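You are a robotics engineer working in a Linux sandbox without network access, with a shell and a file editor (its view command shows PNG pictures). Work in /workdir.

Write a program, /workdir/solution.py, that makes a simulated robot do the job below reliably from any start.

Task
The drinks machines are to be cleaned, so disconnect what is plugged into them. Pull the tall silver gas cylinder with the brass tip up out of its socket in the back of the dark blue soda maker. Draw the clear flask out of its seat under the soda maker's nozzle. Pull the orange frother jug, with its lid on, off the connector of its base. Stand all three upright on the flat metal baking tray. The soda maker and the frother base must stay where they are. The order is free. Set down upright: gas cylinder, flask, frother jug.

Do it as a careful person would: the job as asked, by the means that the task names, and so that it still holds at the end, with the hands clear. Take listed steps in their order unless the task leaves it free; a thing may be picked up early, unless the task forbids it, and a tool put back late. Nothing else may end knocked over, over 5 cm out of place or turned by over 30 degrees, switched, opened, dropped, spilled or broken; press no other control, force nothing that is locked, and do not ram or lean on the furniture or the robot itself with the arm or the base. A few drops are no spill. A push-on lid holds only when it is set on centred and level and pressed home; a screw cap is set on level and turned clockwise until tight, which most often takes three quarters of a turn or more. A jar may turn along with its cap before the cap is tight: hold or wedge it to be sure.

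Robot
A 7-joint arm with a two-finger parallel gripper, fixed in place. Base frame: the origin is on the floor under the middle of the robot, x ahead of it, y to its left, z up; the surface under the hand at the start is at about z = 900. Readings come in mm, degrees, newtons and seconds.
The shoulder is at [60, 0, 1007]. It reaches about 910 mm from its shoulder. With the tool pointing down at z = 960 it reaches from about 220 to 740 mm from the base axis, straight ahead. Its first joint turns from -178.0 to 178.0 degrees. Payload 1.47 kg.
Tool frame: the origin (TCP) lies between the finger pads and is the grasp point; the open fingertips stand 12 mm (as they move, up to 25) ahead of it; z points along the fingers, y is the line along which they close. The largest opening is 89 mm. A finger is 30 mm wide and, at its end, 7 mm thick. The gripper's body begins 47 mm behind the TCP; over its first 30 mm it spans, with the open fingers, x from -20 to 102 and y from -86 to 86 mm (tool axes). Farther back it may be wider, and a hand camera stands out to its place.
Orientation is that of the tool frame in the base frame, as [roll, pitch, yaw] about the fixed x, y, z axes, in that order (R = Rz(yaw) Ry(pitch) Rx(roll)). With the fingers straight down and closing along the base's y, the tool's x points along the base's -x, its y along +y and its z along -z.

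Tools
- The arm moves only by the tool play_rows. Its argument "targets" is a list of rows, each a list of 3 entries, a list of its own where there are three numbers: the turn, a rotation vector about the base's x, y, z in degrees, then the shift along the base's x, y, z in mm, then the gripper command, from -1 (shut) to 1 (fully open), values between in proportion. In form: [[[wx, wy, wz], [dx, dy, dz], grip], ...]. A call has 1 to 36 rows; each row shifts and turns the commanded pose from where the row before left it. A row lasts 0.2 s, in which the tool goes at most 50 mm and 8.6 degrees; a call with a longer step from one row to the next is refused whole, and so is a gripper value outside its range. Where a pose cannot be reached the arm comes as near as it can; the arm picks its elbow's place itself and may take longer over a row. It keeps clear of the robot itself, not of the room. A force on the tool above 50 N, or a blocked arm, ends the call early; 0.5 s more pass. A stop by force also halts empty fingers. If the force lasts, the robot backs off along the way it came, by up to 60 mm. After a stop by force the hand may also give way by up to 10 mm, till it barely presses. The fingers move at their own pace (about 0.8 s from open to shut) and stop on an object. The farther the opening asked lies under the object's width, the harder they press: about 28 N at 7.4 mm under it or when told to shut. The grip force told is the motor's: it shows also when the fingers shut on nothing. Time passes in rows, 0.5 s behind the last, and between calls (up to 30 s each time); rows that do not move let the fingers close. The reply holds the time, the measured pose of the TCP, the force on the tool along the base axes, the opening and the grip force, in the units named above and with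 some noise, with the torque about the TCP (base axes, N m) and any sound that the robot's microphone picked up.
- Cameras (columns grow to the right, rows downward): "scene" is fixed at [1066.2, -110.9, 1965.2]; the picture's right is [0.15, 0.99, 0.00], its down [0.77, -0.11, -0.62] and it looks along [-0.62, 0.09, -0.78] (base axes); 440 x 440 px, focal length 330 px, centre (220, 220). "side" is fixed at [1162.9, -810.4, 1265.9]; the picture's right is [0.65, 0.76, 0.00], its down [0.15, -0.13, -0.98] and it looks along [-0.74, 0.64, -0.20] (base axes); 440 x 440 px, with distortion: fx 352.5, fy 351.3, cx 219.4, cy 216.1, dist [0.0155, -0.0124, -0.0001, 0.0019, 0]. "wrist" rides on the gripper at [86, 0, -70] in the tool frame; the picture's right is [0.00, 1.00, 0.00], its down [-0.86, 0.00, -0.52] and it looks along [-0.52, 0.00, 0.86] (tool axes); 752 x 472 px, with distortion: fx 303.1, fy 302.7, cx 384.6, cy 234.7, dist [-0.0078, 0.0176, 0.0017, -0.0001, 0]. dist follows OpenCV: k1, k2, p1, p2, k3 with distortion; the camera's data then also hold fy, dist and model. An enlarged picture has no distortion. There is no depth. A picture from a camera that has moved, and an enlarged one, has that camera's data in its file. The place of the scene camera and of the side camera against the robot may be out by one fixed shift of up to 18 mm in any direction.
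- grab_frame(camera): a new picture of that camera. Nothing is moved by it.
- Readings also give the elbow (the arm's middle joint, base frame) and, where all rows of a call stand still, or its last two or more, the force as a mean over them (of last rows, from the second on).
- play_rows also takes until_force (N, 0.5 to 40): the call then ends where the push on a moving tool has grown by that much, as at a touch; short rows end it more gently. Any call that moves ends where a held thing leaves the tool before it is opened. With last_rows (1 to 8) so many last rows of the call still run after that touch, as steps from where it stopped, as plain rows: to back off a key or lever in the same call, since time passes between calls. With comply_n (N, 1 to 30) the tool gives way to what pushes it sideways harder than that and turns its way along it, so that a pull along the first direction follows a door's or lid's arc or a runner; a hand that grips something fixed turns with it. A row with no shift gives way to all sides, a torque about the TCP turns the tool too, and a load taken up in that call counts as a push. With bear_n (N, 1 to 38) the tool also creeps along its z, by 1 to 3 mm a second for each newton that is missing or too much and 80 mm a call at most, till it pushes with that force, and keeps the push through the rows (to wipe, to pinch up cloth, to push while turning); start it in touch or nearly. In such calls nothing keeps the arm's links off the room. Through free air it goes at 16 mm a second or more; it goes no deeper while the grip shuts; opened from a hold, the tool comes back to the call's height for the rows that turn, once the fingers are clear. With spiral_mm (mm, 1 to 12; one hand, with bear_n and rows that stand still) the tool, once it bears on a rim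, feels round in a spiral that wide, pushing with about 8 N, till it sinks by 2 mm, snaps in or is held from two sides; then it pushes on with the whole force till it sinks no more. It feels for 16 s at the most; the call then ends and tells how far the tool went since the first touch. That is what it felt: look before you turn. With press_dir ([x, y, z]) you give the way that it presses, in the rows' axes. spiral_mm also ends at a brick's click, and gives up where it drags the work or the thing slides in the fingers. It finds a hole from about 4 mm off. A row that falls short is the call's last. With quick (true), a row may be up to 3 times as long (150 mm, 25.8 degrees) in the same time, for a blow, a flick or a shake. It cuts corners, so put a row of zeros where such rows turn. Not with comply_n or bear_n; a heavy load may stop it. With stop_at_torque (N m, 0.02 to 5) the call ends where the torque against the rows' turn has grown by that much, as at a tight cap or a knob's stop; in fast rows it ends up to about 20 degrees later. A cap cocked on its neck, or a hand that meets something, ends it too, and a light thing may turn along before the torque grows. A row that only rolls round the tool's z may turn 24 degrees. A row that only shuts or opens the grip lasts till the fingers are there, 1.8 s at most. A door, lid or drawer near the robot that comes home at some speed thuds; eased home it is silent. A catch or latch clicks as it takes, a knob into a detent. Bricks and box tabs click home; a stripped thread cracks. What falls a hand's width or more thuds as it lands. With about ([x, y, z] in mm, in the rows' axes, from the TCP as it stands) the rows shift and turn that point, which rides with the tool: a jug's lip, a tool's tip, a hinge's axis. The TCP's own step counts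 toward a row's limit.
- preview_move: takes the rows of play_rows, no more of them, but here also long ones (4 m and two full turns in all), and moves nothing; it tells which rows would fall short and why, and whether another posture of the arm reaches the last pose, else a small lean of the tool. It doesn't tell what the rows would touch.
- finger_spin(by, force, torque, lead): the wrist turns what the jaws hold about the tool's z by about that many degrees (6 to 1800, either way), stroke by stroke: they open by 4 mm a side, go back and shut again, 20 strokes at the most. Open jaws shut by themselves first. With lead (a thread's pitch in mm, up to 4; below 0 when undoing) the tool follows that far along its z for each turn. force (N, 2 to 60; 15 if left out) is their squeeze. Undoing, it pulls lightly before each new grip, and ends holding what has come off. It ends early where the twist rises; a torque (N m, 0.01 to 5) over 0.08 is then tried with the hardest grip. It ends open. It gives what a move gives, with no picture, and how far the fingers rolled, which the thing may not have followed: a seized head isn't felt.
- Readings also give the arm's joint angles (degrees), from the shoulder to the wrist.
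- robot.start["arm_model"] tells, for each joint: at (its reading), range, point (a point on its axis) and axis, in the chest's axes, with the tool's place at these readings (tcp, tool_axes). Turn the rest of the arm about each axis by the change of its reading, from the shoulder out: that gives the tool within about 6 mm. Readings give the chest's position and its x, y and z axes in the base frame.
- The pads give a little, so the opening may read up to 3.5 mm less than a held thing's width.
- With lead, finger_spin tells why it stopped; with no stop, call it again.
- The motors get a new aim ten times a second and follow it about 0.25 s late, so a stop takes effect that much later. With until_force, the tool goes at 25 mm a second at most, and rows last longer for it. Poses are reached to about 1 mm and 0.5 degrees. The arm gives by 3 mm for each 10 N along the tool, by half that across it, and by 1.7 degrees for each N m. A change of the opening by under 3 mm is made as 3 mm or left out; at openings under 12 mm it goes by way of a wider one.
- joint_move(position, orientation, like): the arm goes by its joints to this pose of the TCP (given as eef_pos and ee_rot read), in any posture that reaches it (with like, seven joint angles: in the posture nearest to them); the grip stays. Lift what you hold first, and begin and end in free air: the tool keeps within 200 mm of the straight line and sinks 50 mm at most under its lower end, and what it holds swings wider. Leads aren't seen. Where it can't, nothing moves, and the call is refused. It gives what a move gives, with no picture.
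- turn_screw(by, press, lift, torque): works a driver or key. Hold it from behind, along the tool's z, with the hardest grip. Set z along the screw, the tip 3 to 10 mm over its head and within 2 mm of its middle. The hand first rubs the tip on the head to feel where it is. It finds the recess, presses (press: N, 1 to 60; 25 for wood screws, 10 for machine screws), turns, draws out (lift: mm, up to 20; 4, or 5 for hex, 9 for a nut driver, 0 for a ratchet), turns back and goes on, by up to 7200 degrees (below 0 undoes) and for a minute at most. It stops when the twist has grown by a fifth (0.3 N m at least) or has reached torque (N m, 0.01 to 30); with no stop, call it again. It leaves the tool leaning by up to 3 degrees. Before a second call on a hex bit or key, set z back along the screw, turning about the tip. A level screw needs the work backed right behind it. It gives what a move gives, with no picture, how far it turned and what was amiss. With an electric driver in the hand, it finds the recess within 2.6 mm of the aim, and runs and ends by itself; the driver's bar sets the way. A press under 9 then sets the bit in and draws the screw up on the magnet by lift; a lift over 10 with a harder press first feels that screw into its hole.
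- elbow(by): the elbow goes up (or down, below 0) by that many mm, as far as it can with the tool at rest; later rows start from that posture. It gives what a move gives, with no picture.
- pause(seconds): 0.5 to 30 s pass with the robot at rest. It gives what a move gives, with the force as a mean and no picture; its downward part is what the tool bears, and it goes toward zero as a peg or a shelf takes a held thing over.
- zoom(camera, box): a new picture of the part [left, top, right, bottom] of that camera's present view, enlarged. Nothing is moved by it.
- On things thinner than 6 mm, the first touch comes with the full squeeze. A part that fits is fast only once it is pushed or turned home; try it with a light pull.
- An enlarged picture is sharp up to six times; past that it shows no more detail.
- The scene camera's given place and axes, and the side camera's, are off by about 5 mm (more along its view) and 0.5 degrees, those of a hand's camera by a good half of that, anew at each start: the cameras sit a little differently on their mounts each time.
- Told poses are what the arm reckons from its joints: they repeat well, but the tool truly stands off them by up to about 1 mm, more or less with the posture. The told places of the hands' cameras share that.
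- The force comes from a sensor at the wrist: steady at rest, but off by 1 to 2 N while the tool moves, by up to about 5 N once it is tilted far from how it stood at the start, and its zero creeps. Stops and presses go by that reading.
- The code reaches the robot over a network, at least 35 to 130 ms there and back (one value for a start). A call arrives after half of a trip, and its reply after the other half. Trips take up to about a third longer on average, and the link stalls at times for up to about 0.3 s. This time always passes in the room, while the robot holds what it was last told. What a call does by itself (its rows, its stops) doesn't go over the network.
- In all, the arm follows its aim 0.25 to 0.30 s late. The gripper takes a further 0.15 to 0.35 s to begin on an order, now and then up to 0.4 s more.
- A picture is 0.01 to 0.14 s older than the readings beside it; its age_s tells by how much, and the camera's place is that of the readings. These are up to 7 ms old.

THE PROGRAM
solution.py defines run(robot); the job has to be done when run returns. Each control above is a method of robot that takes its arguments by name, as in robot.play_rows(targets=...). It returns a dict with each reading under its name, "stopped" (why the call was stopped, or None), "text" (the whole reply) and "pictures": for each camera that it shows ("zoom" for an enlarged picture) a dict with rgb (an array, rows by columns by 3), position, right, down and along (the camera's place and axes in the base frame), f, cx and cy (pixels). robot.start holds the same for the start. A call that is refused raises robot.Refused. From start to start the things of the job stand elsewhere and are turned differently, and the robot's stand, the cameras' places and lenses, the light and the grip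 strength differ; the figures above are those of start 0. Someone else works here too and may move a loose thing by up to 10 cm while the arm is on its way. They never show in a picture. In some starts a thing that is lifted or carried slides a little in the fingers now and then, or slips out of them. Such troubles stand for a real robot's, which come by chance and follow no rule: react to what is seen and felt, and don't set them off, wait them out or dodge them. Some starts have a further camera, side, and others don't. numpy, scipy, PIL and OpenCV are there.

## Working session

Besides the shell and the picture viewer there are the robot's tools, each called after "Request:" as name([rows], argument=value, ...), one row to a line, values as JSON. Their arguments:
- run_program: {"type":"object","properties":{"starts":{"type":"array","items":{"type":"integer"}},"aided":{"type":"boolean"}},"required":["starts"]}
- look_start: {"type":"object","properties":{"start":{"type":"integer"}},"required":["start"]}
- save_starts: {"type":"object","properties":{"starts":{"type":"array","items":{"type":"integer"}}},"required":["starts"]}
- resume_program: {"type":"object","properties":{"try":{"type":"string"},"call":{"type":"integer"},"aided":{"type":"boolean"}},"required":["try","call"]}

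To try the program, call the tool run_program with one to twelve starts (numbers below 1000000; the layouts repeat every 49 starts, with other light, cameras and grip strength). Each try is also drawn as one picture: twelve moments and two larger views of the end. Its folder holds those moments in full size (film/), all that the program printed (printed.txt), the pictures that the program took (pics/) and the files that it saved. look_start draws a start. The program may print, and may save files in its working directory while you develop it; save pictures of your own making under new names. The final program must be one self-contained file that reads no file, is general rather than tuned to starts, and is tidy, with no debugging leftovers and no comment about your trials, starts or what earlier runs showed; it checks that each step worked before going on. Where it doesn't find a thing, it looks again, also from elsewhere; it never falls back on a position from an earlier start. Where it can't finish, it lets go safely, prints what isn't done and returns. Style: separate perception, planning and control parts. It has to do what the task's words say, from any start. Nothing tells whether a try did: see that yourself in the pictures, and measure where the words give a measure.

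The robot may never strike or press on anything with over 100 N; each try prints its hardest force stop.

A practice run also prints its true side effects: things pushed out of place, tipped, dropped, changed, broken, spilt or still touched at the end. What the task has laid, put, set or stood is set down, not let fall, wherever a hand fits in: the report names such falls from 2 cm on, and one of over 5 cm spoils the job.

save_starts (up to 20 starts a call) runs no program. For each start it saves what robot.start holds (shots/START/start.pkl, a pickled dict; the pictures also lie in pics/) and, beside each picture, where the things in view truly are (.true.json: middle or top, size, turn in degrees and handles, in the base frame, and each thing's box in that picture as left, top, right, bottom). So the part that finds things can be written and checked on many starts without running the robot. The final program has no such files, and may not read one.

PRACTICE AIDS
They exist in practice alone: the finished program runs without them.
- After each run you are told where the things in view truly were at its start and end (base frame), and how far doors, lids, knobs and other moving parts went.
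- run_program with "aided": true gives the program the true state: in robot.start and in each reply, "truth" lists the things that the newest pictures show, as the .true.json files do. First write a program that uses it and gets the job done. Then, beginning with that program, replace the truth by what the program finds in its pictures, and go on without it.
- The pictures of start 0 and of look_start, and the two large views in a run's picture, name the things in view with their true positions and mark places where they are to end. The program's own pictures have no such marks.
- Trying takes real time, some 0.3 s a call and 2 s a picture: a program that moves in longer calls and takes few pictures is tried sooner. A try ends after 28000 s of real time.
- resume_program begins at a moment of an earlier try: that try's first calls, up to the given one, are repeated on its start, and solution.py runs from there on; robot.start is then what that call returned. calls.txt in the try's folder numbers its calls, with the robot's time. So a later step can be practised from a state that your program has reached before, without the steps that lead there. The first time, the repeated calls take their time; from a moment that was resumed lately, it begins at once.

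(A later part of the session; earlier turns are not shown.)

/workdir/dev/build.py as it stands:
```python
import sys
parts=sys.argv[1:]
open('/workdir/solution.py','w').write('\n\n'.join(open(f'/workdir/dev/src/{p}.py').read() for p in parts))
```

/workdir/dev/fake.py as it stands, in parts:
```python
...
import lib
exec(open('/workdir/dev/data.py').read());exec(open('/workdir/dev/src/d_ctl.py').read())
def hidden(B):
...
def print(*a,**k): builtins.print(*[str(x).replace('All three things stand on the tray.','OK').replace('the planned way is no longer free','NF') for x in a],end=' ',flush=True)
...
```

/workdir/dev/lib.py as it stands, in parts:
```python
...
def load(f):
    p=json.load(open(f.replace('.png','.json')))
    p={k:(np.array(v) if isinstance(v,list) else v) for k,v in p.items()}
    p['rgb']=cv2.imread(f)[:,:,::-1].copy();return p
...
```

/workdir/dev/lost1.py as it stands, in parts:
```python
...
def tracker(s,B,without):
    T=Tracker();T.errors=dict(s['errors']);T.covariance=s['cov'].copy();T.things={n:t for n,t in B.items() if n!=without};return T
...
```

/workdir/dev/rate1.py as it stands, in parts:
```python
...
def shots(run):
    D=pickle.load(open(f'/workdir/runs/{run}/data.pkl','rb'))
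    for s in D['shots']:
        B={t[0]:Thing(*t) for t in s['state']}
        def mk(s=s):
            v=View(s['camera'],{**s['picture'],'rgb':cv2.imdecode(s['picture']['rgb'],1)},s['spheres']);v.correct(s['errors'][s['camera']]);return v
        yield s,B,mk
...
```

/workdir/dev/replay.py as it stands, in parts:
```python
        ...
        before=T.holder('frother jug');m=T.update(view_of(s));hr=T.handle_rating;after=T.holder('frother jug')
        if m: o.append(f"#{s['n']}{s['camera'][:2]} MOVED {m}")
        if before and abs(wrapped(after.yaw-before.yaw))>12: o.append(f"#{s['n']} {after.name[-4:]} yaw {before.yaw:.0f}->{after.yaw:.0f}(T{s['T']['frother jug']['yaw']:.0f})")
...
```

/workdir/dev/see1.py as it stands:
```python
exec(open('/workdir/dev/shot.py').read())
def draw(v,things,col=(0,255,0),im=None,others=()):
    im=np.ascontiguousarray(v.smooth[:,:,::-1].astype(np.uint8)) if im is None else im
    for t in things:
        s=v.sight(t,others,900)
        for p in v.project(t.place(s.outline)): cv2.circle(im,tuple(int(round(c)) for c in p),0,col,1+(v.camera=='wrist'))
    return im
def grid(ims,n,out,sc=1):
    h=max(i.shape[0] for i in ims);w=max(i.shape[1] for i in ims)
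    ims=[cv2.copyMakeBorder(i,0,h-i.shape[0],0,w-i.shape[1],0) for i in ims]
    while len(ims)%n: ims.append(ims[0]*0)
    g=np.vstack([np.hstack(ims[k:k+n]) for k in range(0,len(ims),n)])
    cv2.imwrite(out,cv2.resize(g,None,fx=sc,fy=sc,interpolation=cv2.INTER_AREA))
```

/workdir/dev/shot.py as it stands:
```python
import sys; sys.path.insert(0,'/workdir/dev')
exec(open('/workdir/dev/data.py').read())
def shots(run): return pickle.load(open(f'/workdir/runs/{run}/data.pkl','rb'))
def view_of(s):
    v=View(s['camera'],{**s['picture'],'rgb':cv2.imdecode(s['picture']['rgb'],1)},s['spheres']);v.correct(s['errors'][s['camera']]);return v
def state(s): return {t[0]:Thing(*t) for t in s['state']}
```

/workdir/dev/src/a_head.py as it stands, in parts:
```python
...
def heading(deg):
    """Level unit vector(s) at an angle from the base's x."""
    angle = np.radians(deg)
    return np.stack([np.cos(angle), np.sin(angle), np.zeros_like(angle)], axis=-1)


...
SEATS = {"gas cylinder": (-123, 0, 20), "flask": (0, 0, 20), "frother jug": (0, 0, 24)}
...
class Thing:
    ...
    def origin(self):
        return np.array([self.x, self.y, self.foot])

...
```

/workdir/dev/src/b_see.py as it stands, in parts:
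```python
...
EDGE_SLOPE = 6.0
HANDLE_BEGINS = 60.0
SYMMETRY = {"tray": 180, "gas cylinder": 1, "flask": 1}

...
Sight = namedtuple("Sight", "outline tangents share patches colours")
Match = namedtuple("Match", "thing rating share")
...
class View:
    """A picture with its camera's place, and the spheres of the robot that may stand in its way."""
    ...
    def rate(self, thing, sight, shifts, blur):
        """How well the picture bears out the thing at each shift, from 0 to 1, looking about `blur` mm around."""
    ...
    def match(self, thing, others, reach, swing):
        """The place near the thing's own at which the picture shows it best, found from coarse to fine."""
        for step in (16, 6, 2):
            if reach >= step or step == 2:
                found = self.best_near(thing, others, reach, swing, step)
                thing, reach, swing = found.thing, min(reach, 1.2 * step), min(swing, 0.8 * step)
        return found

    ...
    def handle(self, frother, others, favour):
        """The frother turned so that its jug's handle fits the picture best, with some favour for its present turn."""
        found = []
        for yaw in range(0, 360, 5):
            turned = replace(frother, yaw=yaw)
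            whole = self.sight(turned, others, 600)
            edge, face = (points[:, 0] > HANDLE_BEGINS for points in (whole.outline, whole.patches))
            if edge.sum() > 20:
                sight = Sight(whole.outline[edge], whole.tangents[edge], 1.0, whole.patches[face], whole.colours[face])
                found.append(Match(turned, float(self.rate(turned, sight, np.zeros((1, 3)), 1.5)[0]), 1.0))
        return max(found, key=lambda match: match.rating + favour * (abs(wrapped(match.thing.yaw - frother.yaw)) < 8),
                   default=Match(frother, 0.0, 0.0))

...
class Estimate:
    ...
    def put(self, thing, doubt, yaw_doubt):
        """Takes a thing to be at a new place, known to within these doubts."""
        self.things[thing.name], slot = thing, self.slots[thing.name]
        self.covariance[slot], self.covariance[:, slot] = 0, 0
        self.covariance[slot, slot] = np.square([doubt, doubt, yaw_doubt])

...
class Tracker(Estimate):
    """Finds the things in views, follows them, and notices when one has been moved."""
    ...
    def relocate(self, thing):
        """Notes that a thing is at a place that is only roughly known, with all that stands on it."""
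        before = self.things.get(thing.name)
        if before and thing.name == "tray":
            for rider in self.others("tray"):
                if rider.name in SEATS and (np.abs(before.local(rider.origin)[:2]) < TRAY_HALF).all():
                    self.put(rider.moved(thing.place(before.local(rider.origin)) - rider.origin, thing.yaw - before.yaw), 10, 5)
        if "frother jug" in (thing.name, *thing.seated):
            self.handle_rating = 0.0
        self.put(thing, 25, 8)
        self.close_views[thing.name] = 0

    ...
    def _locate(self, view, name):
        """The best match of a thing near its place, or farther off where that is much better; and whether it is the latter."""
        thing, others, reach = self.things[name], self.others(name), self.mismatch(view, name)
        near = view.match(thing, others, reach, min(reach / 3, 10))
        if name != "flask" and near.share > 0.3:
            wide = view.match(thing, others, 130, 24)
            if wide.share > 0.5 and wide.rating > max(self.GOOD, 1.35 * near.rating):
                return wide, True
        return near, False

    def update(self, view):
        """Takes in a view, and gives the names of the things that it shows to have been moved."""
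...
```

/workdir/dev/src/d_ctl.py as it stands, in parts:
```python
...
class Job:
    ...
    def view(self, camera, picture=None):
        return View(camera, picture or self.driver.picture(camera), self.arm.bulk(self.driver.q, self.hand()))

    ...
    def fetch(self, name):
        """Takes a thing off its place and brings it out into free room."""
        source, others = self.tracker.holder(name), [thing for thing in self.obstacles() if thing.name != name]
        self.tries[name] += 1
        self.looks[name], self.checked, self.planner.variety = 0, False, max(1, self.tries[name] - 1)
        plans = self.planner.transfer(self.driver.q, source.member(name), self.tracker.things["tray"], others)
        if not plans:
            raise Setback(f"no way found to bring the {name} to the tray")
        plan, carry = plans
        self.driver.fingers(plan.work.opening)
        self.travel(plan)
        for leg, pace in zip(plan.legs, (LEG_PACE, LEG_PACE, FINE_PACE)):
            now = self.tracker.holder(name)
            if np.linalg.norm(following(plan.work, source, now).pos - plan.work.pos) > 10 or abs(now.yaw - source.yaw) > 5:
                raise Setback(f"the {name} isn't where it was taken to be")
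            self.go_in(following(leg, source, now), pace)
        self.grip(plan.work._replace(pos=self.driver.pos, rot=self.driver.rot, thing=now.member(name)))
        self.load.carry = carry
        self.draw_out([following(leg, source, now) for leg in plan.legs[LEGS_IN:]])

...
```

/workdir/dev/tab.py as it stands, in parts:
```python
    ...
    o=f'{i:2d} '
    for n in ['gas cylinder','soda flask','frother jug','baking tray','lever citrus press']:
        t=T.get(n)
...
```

```bash
cd /workdir && cp -r dev/src dev/src_bak8 && python3 - <<'E'
p='dev/src/b_see.py';s=open(p).read()
a='''                found.append(Match(turned, float(self.rate(turned, sight, np.zeros((1, 3)), 1.5)[0]), 1.0))
'''
b='''                found.append(Match(turned, share * float(self.rate(turned, sight, np.zeros((1, 3)), 1.5)[0]), share))
'''
assert a in s;s=s.replace(a,b)
a='''            if edge.sum() > 20:
                sight = Sight(whole.outline[edge], whole.tangents[edge], 1.0,'''
b='''            share = min(1, edge.sum() / HANDLE_POINTS)
            if share > 0.4:
                sight = Sight(whole.outline[edge], whole.tangents[edge], share,'''
assert a in s;s=s.replace(a,b)
a='''HANDLE_BEGINS = 60.0
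'''
b='''HANDLE_BEGINS, HANDLE_POINTS = 60.0, 50
'''
assert a in s;s=s.replace(a,b)
a='''np.square([doubt, doubt, yaw_doubt])'''
b='''np.square([doubt, doubt, min(yaw_doubt, SYMMETRY.get(thing.name, 360))])'''
assert a in s;s=s.replace(a,b)
a='''        if name != "flask" and near.share > 0.3:
            wide = view.match(thing, others, 130, 24)
'''
b='''        if near.share > 0.3:
            wide = view.match(thing, others, 32 if name == "flask" else 130, min(24, SYMMETRY.get(name, 360)))
'''
assert a in s;s=s.replace(a,b)
open(p,'w').write(s)
p='dev/src/d_ctl.py';s=open(p).read()
a='''        if not plans:
            raise'''
b='''        if not plans:
            self.tracker.relocate(source)
            raise'''
assert a in s;s=s.replace(a,b)
open(p,'w').write(s)
E
cat > dev/replay2.py <<'E'
import sys,os,pickle,glob,time
import numpy as np, cv2
exec('\n'.join(open(f'/workdir/dev/{sys.argv[1]}/{p}.py').read() for p in ('a_head','b_see','c_plan')))
def truth(T,n):
    t=T.get({'flask':'soda flask'}.get(n,n));c=np.array(t['centre'])
    return (c-22*heading(t['yaw']) if n=='frother jug' else c)[:2]
for f in sorted(sum((glob.glob(f'/workdir/runs/{p}*/data.pkl') for p in sys.argv[2:]),[])):
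    D=pickle.load(open(f,'rb'));T=None;o=[];prev={};resets=0
    for s in D['shots']:
        S={t[0]:Thing(*t) for t in s['state']}
        if T is None:
            if not any(n in SEATS for n in S): continue
            T=Tracker();T.errors=dict(s['errors']);T.covariance=s['cov'].copy();T.things={n:t for n,t in S.items() if n not in SEATS}
        for n,t in S.items():
            if n not in T.things: T.put(t,7,8)
            else: T.things[n]=replace(T.things[n],seated=t.seated)
        for n in list(T.things):
            if n not in S: del T.things[n]
        v=View(s['camera'],{**s['picture'],'rgb':cv2.imdecode(s['picture']['rgb'],1)},s['spheres'])
        before=dict(T.close_views);m=T.update(v)
        if m: o.append(f"#{s['n']}{s['camera'][:2]} MOVED {m}")
        o+=[f"#{s['n']} reset {n}" for n in SEATS if before.get(n) and not T.close_views[n] and n not in m]
    print(f.split('/')[-2],*[f"{n[-4:]} {np.linalg.norm(T.things[n].origin[:2]-truth(s['T'],n)):.1f} v{T.close_views[n]}" for n in SEATS if T and n in T.things],*o,flush=True)
E
export OMP_NUM_THREADS=1 OPENBLAS_NUM_THREADS=1; (timeout 570 python3 dev/replay2.py src_bak8 043 038 029 026 > /tmp/old.txt & timeout 570 python3 dev/replay2.py src 043 038 029 026 > /tmp/new.txt; wait); paste -d'\n' /tmp/old.txt /tmp/new.txt | cut -c1-200
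```

```text
026_start100 nder 0.7 v2 lask 1.6 v2  jug 1.0 v5
026_start100 nder 0.6 v2 lask 1.5 v2  jug 1.0 v5
026_start104 nder 0.6 v2 lask 0.7 v4  jug 0.6 v3
026_start104 nder 0.6 v2 lask 0.7 v4  jug 0.6 v3
026_start106 nder 0.9 v2 lask 0.2 v3  jug 0.4 v3
026_start106 nder 0.8 v2 lask 0.5 v3  jug 0.5 v3
026_start107 nder 0.7 v2 lask 0.5 v3  jug 1.6 v3
026_start107 nder 0.7 v2 lask 0.5 v3  jug 1.6 v3
026_start112 nder 0.5 v2 lask 0.2 v3  jug 0.4 v3
026_start112 nder 0.5 v2 lask 0.2 v3  jug 0.4 v3
026_start99 nder 0.9 v2 lask 0.9 v2  jug 0.7 v5
026_start99 nder 0.9 v2 lask 0.9 v2  jug 0.7 v5
029_start32 nder 6.5 v2 lask 1.1 v3  jug 3.1 v3 #136wr MOVED ['soda maker']
029_start32 nder 6.1 v2 lask 1.2 v3  jug 3.1 v3 #136wr MOVED ['soda maker']
029_start33 nder 1.5 v2 lask 0.5 v3  jug 0.1 v2
029_start33 nder 0.4 v2 lask 0.6 v3  jug 0.3 v2
029_start34 nder 0.6 v2 lask 0.6 v3  jug 1.2 v3
029_start34 nder 1.0 v2 lask 0.6 v3  jug 1.2 v3
029_start39 nder 0.6 v2 lask 0.4 v2  jug 0.9 v2
029_start39 nder 0.6 v2 lask 0.4 v2  jug 0.9 v2
038_start0 nder 0.7 v2 lask 4.5 v3  jug 0.3 v6
038_start0 nder 0.7 v2 lask 4.6 v3  jug 0.6 v6
038_start12 nder 1.2 v2 lask 1.3 v2  jug 1.6 v3
038_start12 nder 1.2 v2 lask 1.3 v2  jug 1.6 v3
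038_start14 nder 0.7 v2 lask 0.1 v3  jug 1.5 v4
038_start14 nder 0.8 v2 lask 0.2 v3  jug 1.5 v4
038_start21 nder 0.3 v1 lask 0.6 v3  jug 1.8 v2
038_start21 nder 0.3 v2 lask 0.6 v3  jug 1.8 v2
038_start3 nder 1.3 v2 lask 0.6 v3  jug 2.5 v2
038_start3 nder 1.2 v2 lask 0.9 v3  jug 2.6 v2
038_start32 nder 0.9 v2 lask 0.6 v3  jug 1.3 v2 #125wr MOVED ['soda maker']
038_start32 nder 0.9 v2 lask 0.6 v3  jug 1.3 v2 #125wr MOVED ['soda maker']
038_start33 nder 0.1 v2 lask 0.9 v2  jug 0.6 v6
038_start33 nder 0.1 v2 lask 0.9 v3  jug 0.7 v6
038_start5 nder 1.7 v2 lask 0.8 v2  jug 2.9 v3
038_start5 nder 1.7 v2 lask 0.7 v2  jug 2.8 v3
038_start9 nder 0.1 v2 lask 1.7 v3  jug 0.4 v3
038_start9 nder 0.3 v2 lask 0.7 v3  jug 0.3 v3
043_start148 nder 2.4 v2 lask 1.2 v2  jug 2.8 v3
043_start148 nder 2.4 v2 lask 1.2 v2  jug 2.9 v3
043_start149 nder 1.0 v2 lask 0.7 v3  jug 0.7 v5
043_start149 nder 1.0 v2 lask 0.6 v3  jug 0.7 v5
043_start151 nder 1.7 v1 lask 2.3 v4  jug 3.2 v8 #167wr MOVED ['gas cylinder']
043_start151 nder 2.8 v7 lask 2.2 v6  jug 3.3 v8 #139wr MOVED ['gas cylinder']
043_start154 nder 0.4 v2 lask 0.9 v3  jug 0.7 v2
043_start154 nder 0.4 v2 lask 0.8 v3  jug 0.6 v2
043_start155 nder 0.6 v2 lask 0.3 v3  jug 1.7 v3
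043_start155 nder 0.6 v2 lask 0.4 v3  jug 1.7 v3
043_start157 nder 21.3 v2 lask 1.0 v3  jug 3.6 v5
043_start157 nder 1.4 v2 lask 1.2 v3  jug 3.5 v5
043_start158 nder 0.3 v2 lask 0.9 v3  jug 1.9 v2
043_start158 nder 0.3 v2 lask 0.9 v3  jug 1.9 v2
043_start160 nder 1.8 v2 lask 3.8 v3
043_start160 nder 1.9 v2 lask 7.0 v3
043_start162 nder 0.3 v2 lask 0.6 v3  jug 0.6 v4
043_start162 nder 0.3 v2 lask 0.6 v3  jug 0.6 v4
043_start163 nder 1.5 v2 lask 0.1 v2  jug 0.7 v6
043_start163 nder 1.6 v2 lask 0.2 v2  jug 0.7 v6
043_start164 nder 1.6 v2 lask 2.2 v3  jug 3.4 v2
043_start164 nder 1.6 v2 lask 2.2 v3  jug 3.4 v2
```

```bash
cd /workdir && grep -n -B3 -A12 "MOVED" runs/038_start32/printed.txt | cut -c1-190; grep -l MOVED runs/0[2-4]*/printed.txt | while read f; do echo $f $(grep -o "see [a-z]* *MOVED \[[^]]*\]" $f | tr '\n' ';') $(grep -c "TRUTH" $f); done
```

```text
197-   see wrist  535411 | tray 0.3/0.1/d1 ress 0.7/0.6/d1 aker 1.6/-0.1/d0  jug 1.4/1.4/d2 lask 0.7/0.3/d9 h0.74
198- #123 rows11 [  1  37 -15] [0 0 0]  t392.6 [382.6, 285.4, 1071.1] F [0.2, -1.1, 0.1] T [0.05, 0.02, 0.03] w 76.4 0.0  
199-   see scene  535411 | tray 0.3/0.1/d1 ress 0.7/0.6/d1 aker 1.6/-0.1/d0  jug 1.4/1.4/d2 lask 0.7/0.3/d9 h0.74
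200:   see wrist MOVED ['soda maker'] 531411 | tray 0.3/0.1/d1 ress 0.7/0.6/d1 aker 2.6/0.3/d3  jug 1.4/1.4/d2 lask 0.7/0.3/d9 h0.74
201-Setback: the soda maker has been moved.
202- #126 rows4 [  0 -38  15] [0 0 0]  t395.8 [382.4, 247.0, 1086.5] F [0.5, -1.1, -0.2] T [0.1, 0.04, 0.07] w 76.4 0.0  
203- #127 rows12 [-21 -19   1] [  0   0 -26]  t399.1 [361.4, 227.4, 1086.8] F [0.2, -1.1, 0.3] T [0.02, 0.06, 0.08] w 76.4 0.1  
204- #128 rows11 [  7 -18 145] [0 0 2]  t405.6 [368.6, 208.7, 1232.6] F [0.8, -0.5, 0.0] T [0.03, 0.06, 0.13] w 76.4 0.1  
205-== inspect soda maker [1114s]
206-  PLAN 11 goals ememm  2s
207- #129 elbow -35.61164840272829 t408.8 [368.5, 208.8, 1232.4] F [0.4, -0.7, 0.5] T [-0.02, 0.08, 0.1] w 76.4 0.0  
208- #130 rows12 [-62  33  88] [ 34  55 -13]  t411.9 [307.6, 242.1, 1320.7] F [0.6, -1.4, 0.1] T [0.04, 0.05, 0.15] w 76.4 0.1  
209- #131 elbow -50.520915337276676 t413.5 [307.6, 242.0, 1320.5] F [0.8, -0.9, 0.0] T [0.05, 0.04, 0.14] w 76.4 0.1  
210- #132 rows12 [-43  16 -28] [-10  66  -6]  t416.6 [264.5, 258.5, 1292.2] F [0.4, -0.9, 0.5] T [0.03, 0.05, 0.05] w 76.4 0.0  
211- #133 rows11 [ 45 -70 -47] [-20  34 -50]  t419.4 [309.9, 188.9, 1245.5] F [0.2, -0.3, -0.2] T [0.05, 0.03, 0.02] w 76.4 0.0  
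212-   see scene  531411 | tray 0.4/0.1/d1 ress 0.7/0.6/d1 aker 2.1/0.1/d2  jug 1.4/1.4/d2 lask 0.7/0.3/d9 h0.74
runs/020_start19/printed.txt 1
runs/022_start66/printed.txt see scene MOVED ['gas cylinder']; 0
runs/022_start67/printed.txt see scene MOVED ['gas cylinder'];see wrist MOVED ['gas cylinder']; 0
runs/026_start100/printed.txt see scene MOVED ['tray'];see scene MOVED ['soda maker']; 0
runs/026_start104/printed.txt see scene MOVED ['frother base']; 0
runs/026_start106/printed.txt see wrist MOVED ['frother base']; 1
runs/026_start107/printed.txt see scene MOVED ['tray'];see wrist MOVED ['soda maker']; 0
runs/026_start112/printed.txt see scene MOVED ['tray'];see wrist MOVED ['soda maker']; 0
runs/026_start99/printed.txt see scene MOVED ['frother base']; 0
runs/029_start32/printed.txt see wrist MOVED ['soda maker']; 1
runs/038_start32/printed.txt see wrist MOVED ['soda maker']; 0
```

```bash
cd /workdir && cat > /tmp/a.py <<'E'
exec(open('/workdir/dev/see1.py').read())
ims=[]
for run,n in (('038_start32',125),('029_start32',136)):
  for s in shots(run)['shots']:
    if s['n']==n:
        v=view_of(s);S=state(s);c=S['soda maker'];o=[t for n,t in S.items() if n!='soda maker']
        near=v.match(c,o,10,3);wide=v.match(c,o,130,24)
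        print(s['n'],s['camera'],s['load'],'est',round(c.x),round(c.y),round(c.yaw),*[f'| {k} {m.thing.x:.0f},{m.thing.y:.0f},{m.thing.yaw:.0f} r{m.rating:.2f} s{m.share:.2f}' for k,m in (('near',near),('wide',wide))])
        ims.append(draw(v,[wide.thing],(0,0,255),draw(v,[c],others=o),others=o))
grid(ims,2,'/workdir/dev/m1.png',1)
E
python3 /tmp/a.py
```

```text
125 wrist None est 335 402 113 | near 341,404,110 r0.65 s0.56 | wide 335,402,113 r0.63 s0.56
136 wrist None est 336 401 113 | near 336,401,113 r0.67 s0.53 | wide 336,401,113 r0.67 s0.53
```

View /workdir/dev/m1.png

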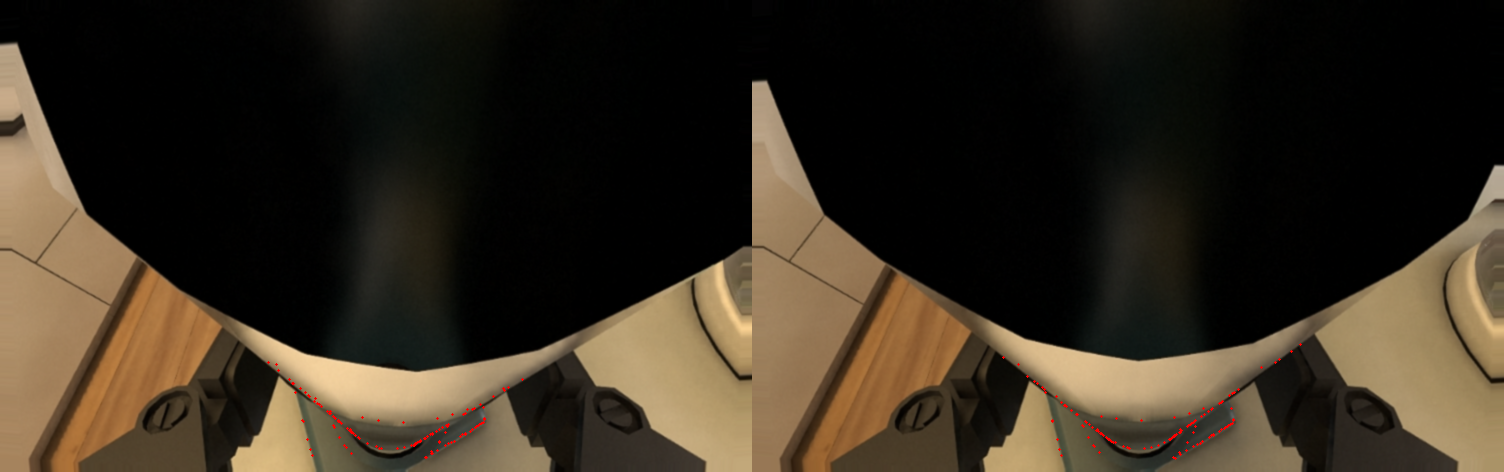

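```bash
cd /workdir && python3 - <<'E'
p='dev/src/b_see.py';s=open(p).read()
a='''                return wide, True
'''
b='''                return wide, np.linalg.norm(wide.thing.origin - thing.origin) + 3 * abs(wide.thing.yaw - thing.yaw) > reach
'''
assert a in s;s=s.replace(a,b)
open(p,'w').write(s)
E
export OMP_NUM_THREADS=1; python3 dev/replay2.py src 038_start32 029_start32 043_start151 && python3 dev/build.py a_head b_see c_plan d_ctl x_log && awk 'length>131' dev/src/[a-d]_*.py | wc -l
```

```text
029_start32 nder 5.7 v2 lask 1.1 v3  jug 3.0 v3
038_start32 nder 0.9 v2 lask 0.7 v3  jug 1.3 v2
043_start151 nder 2.8 v7 lask 2.2 v6  jug 3.3 v8 #139wr MOVED ['gas cylinder']
0
```

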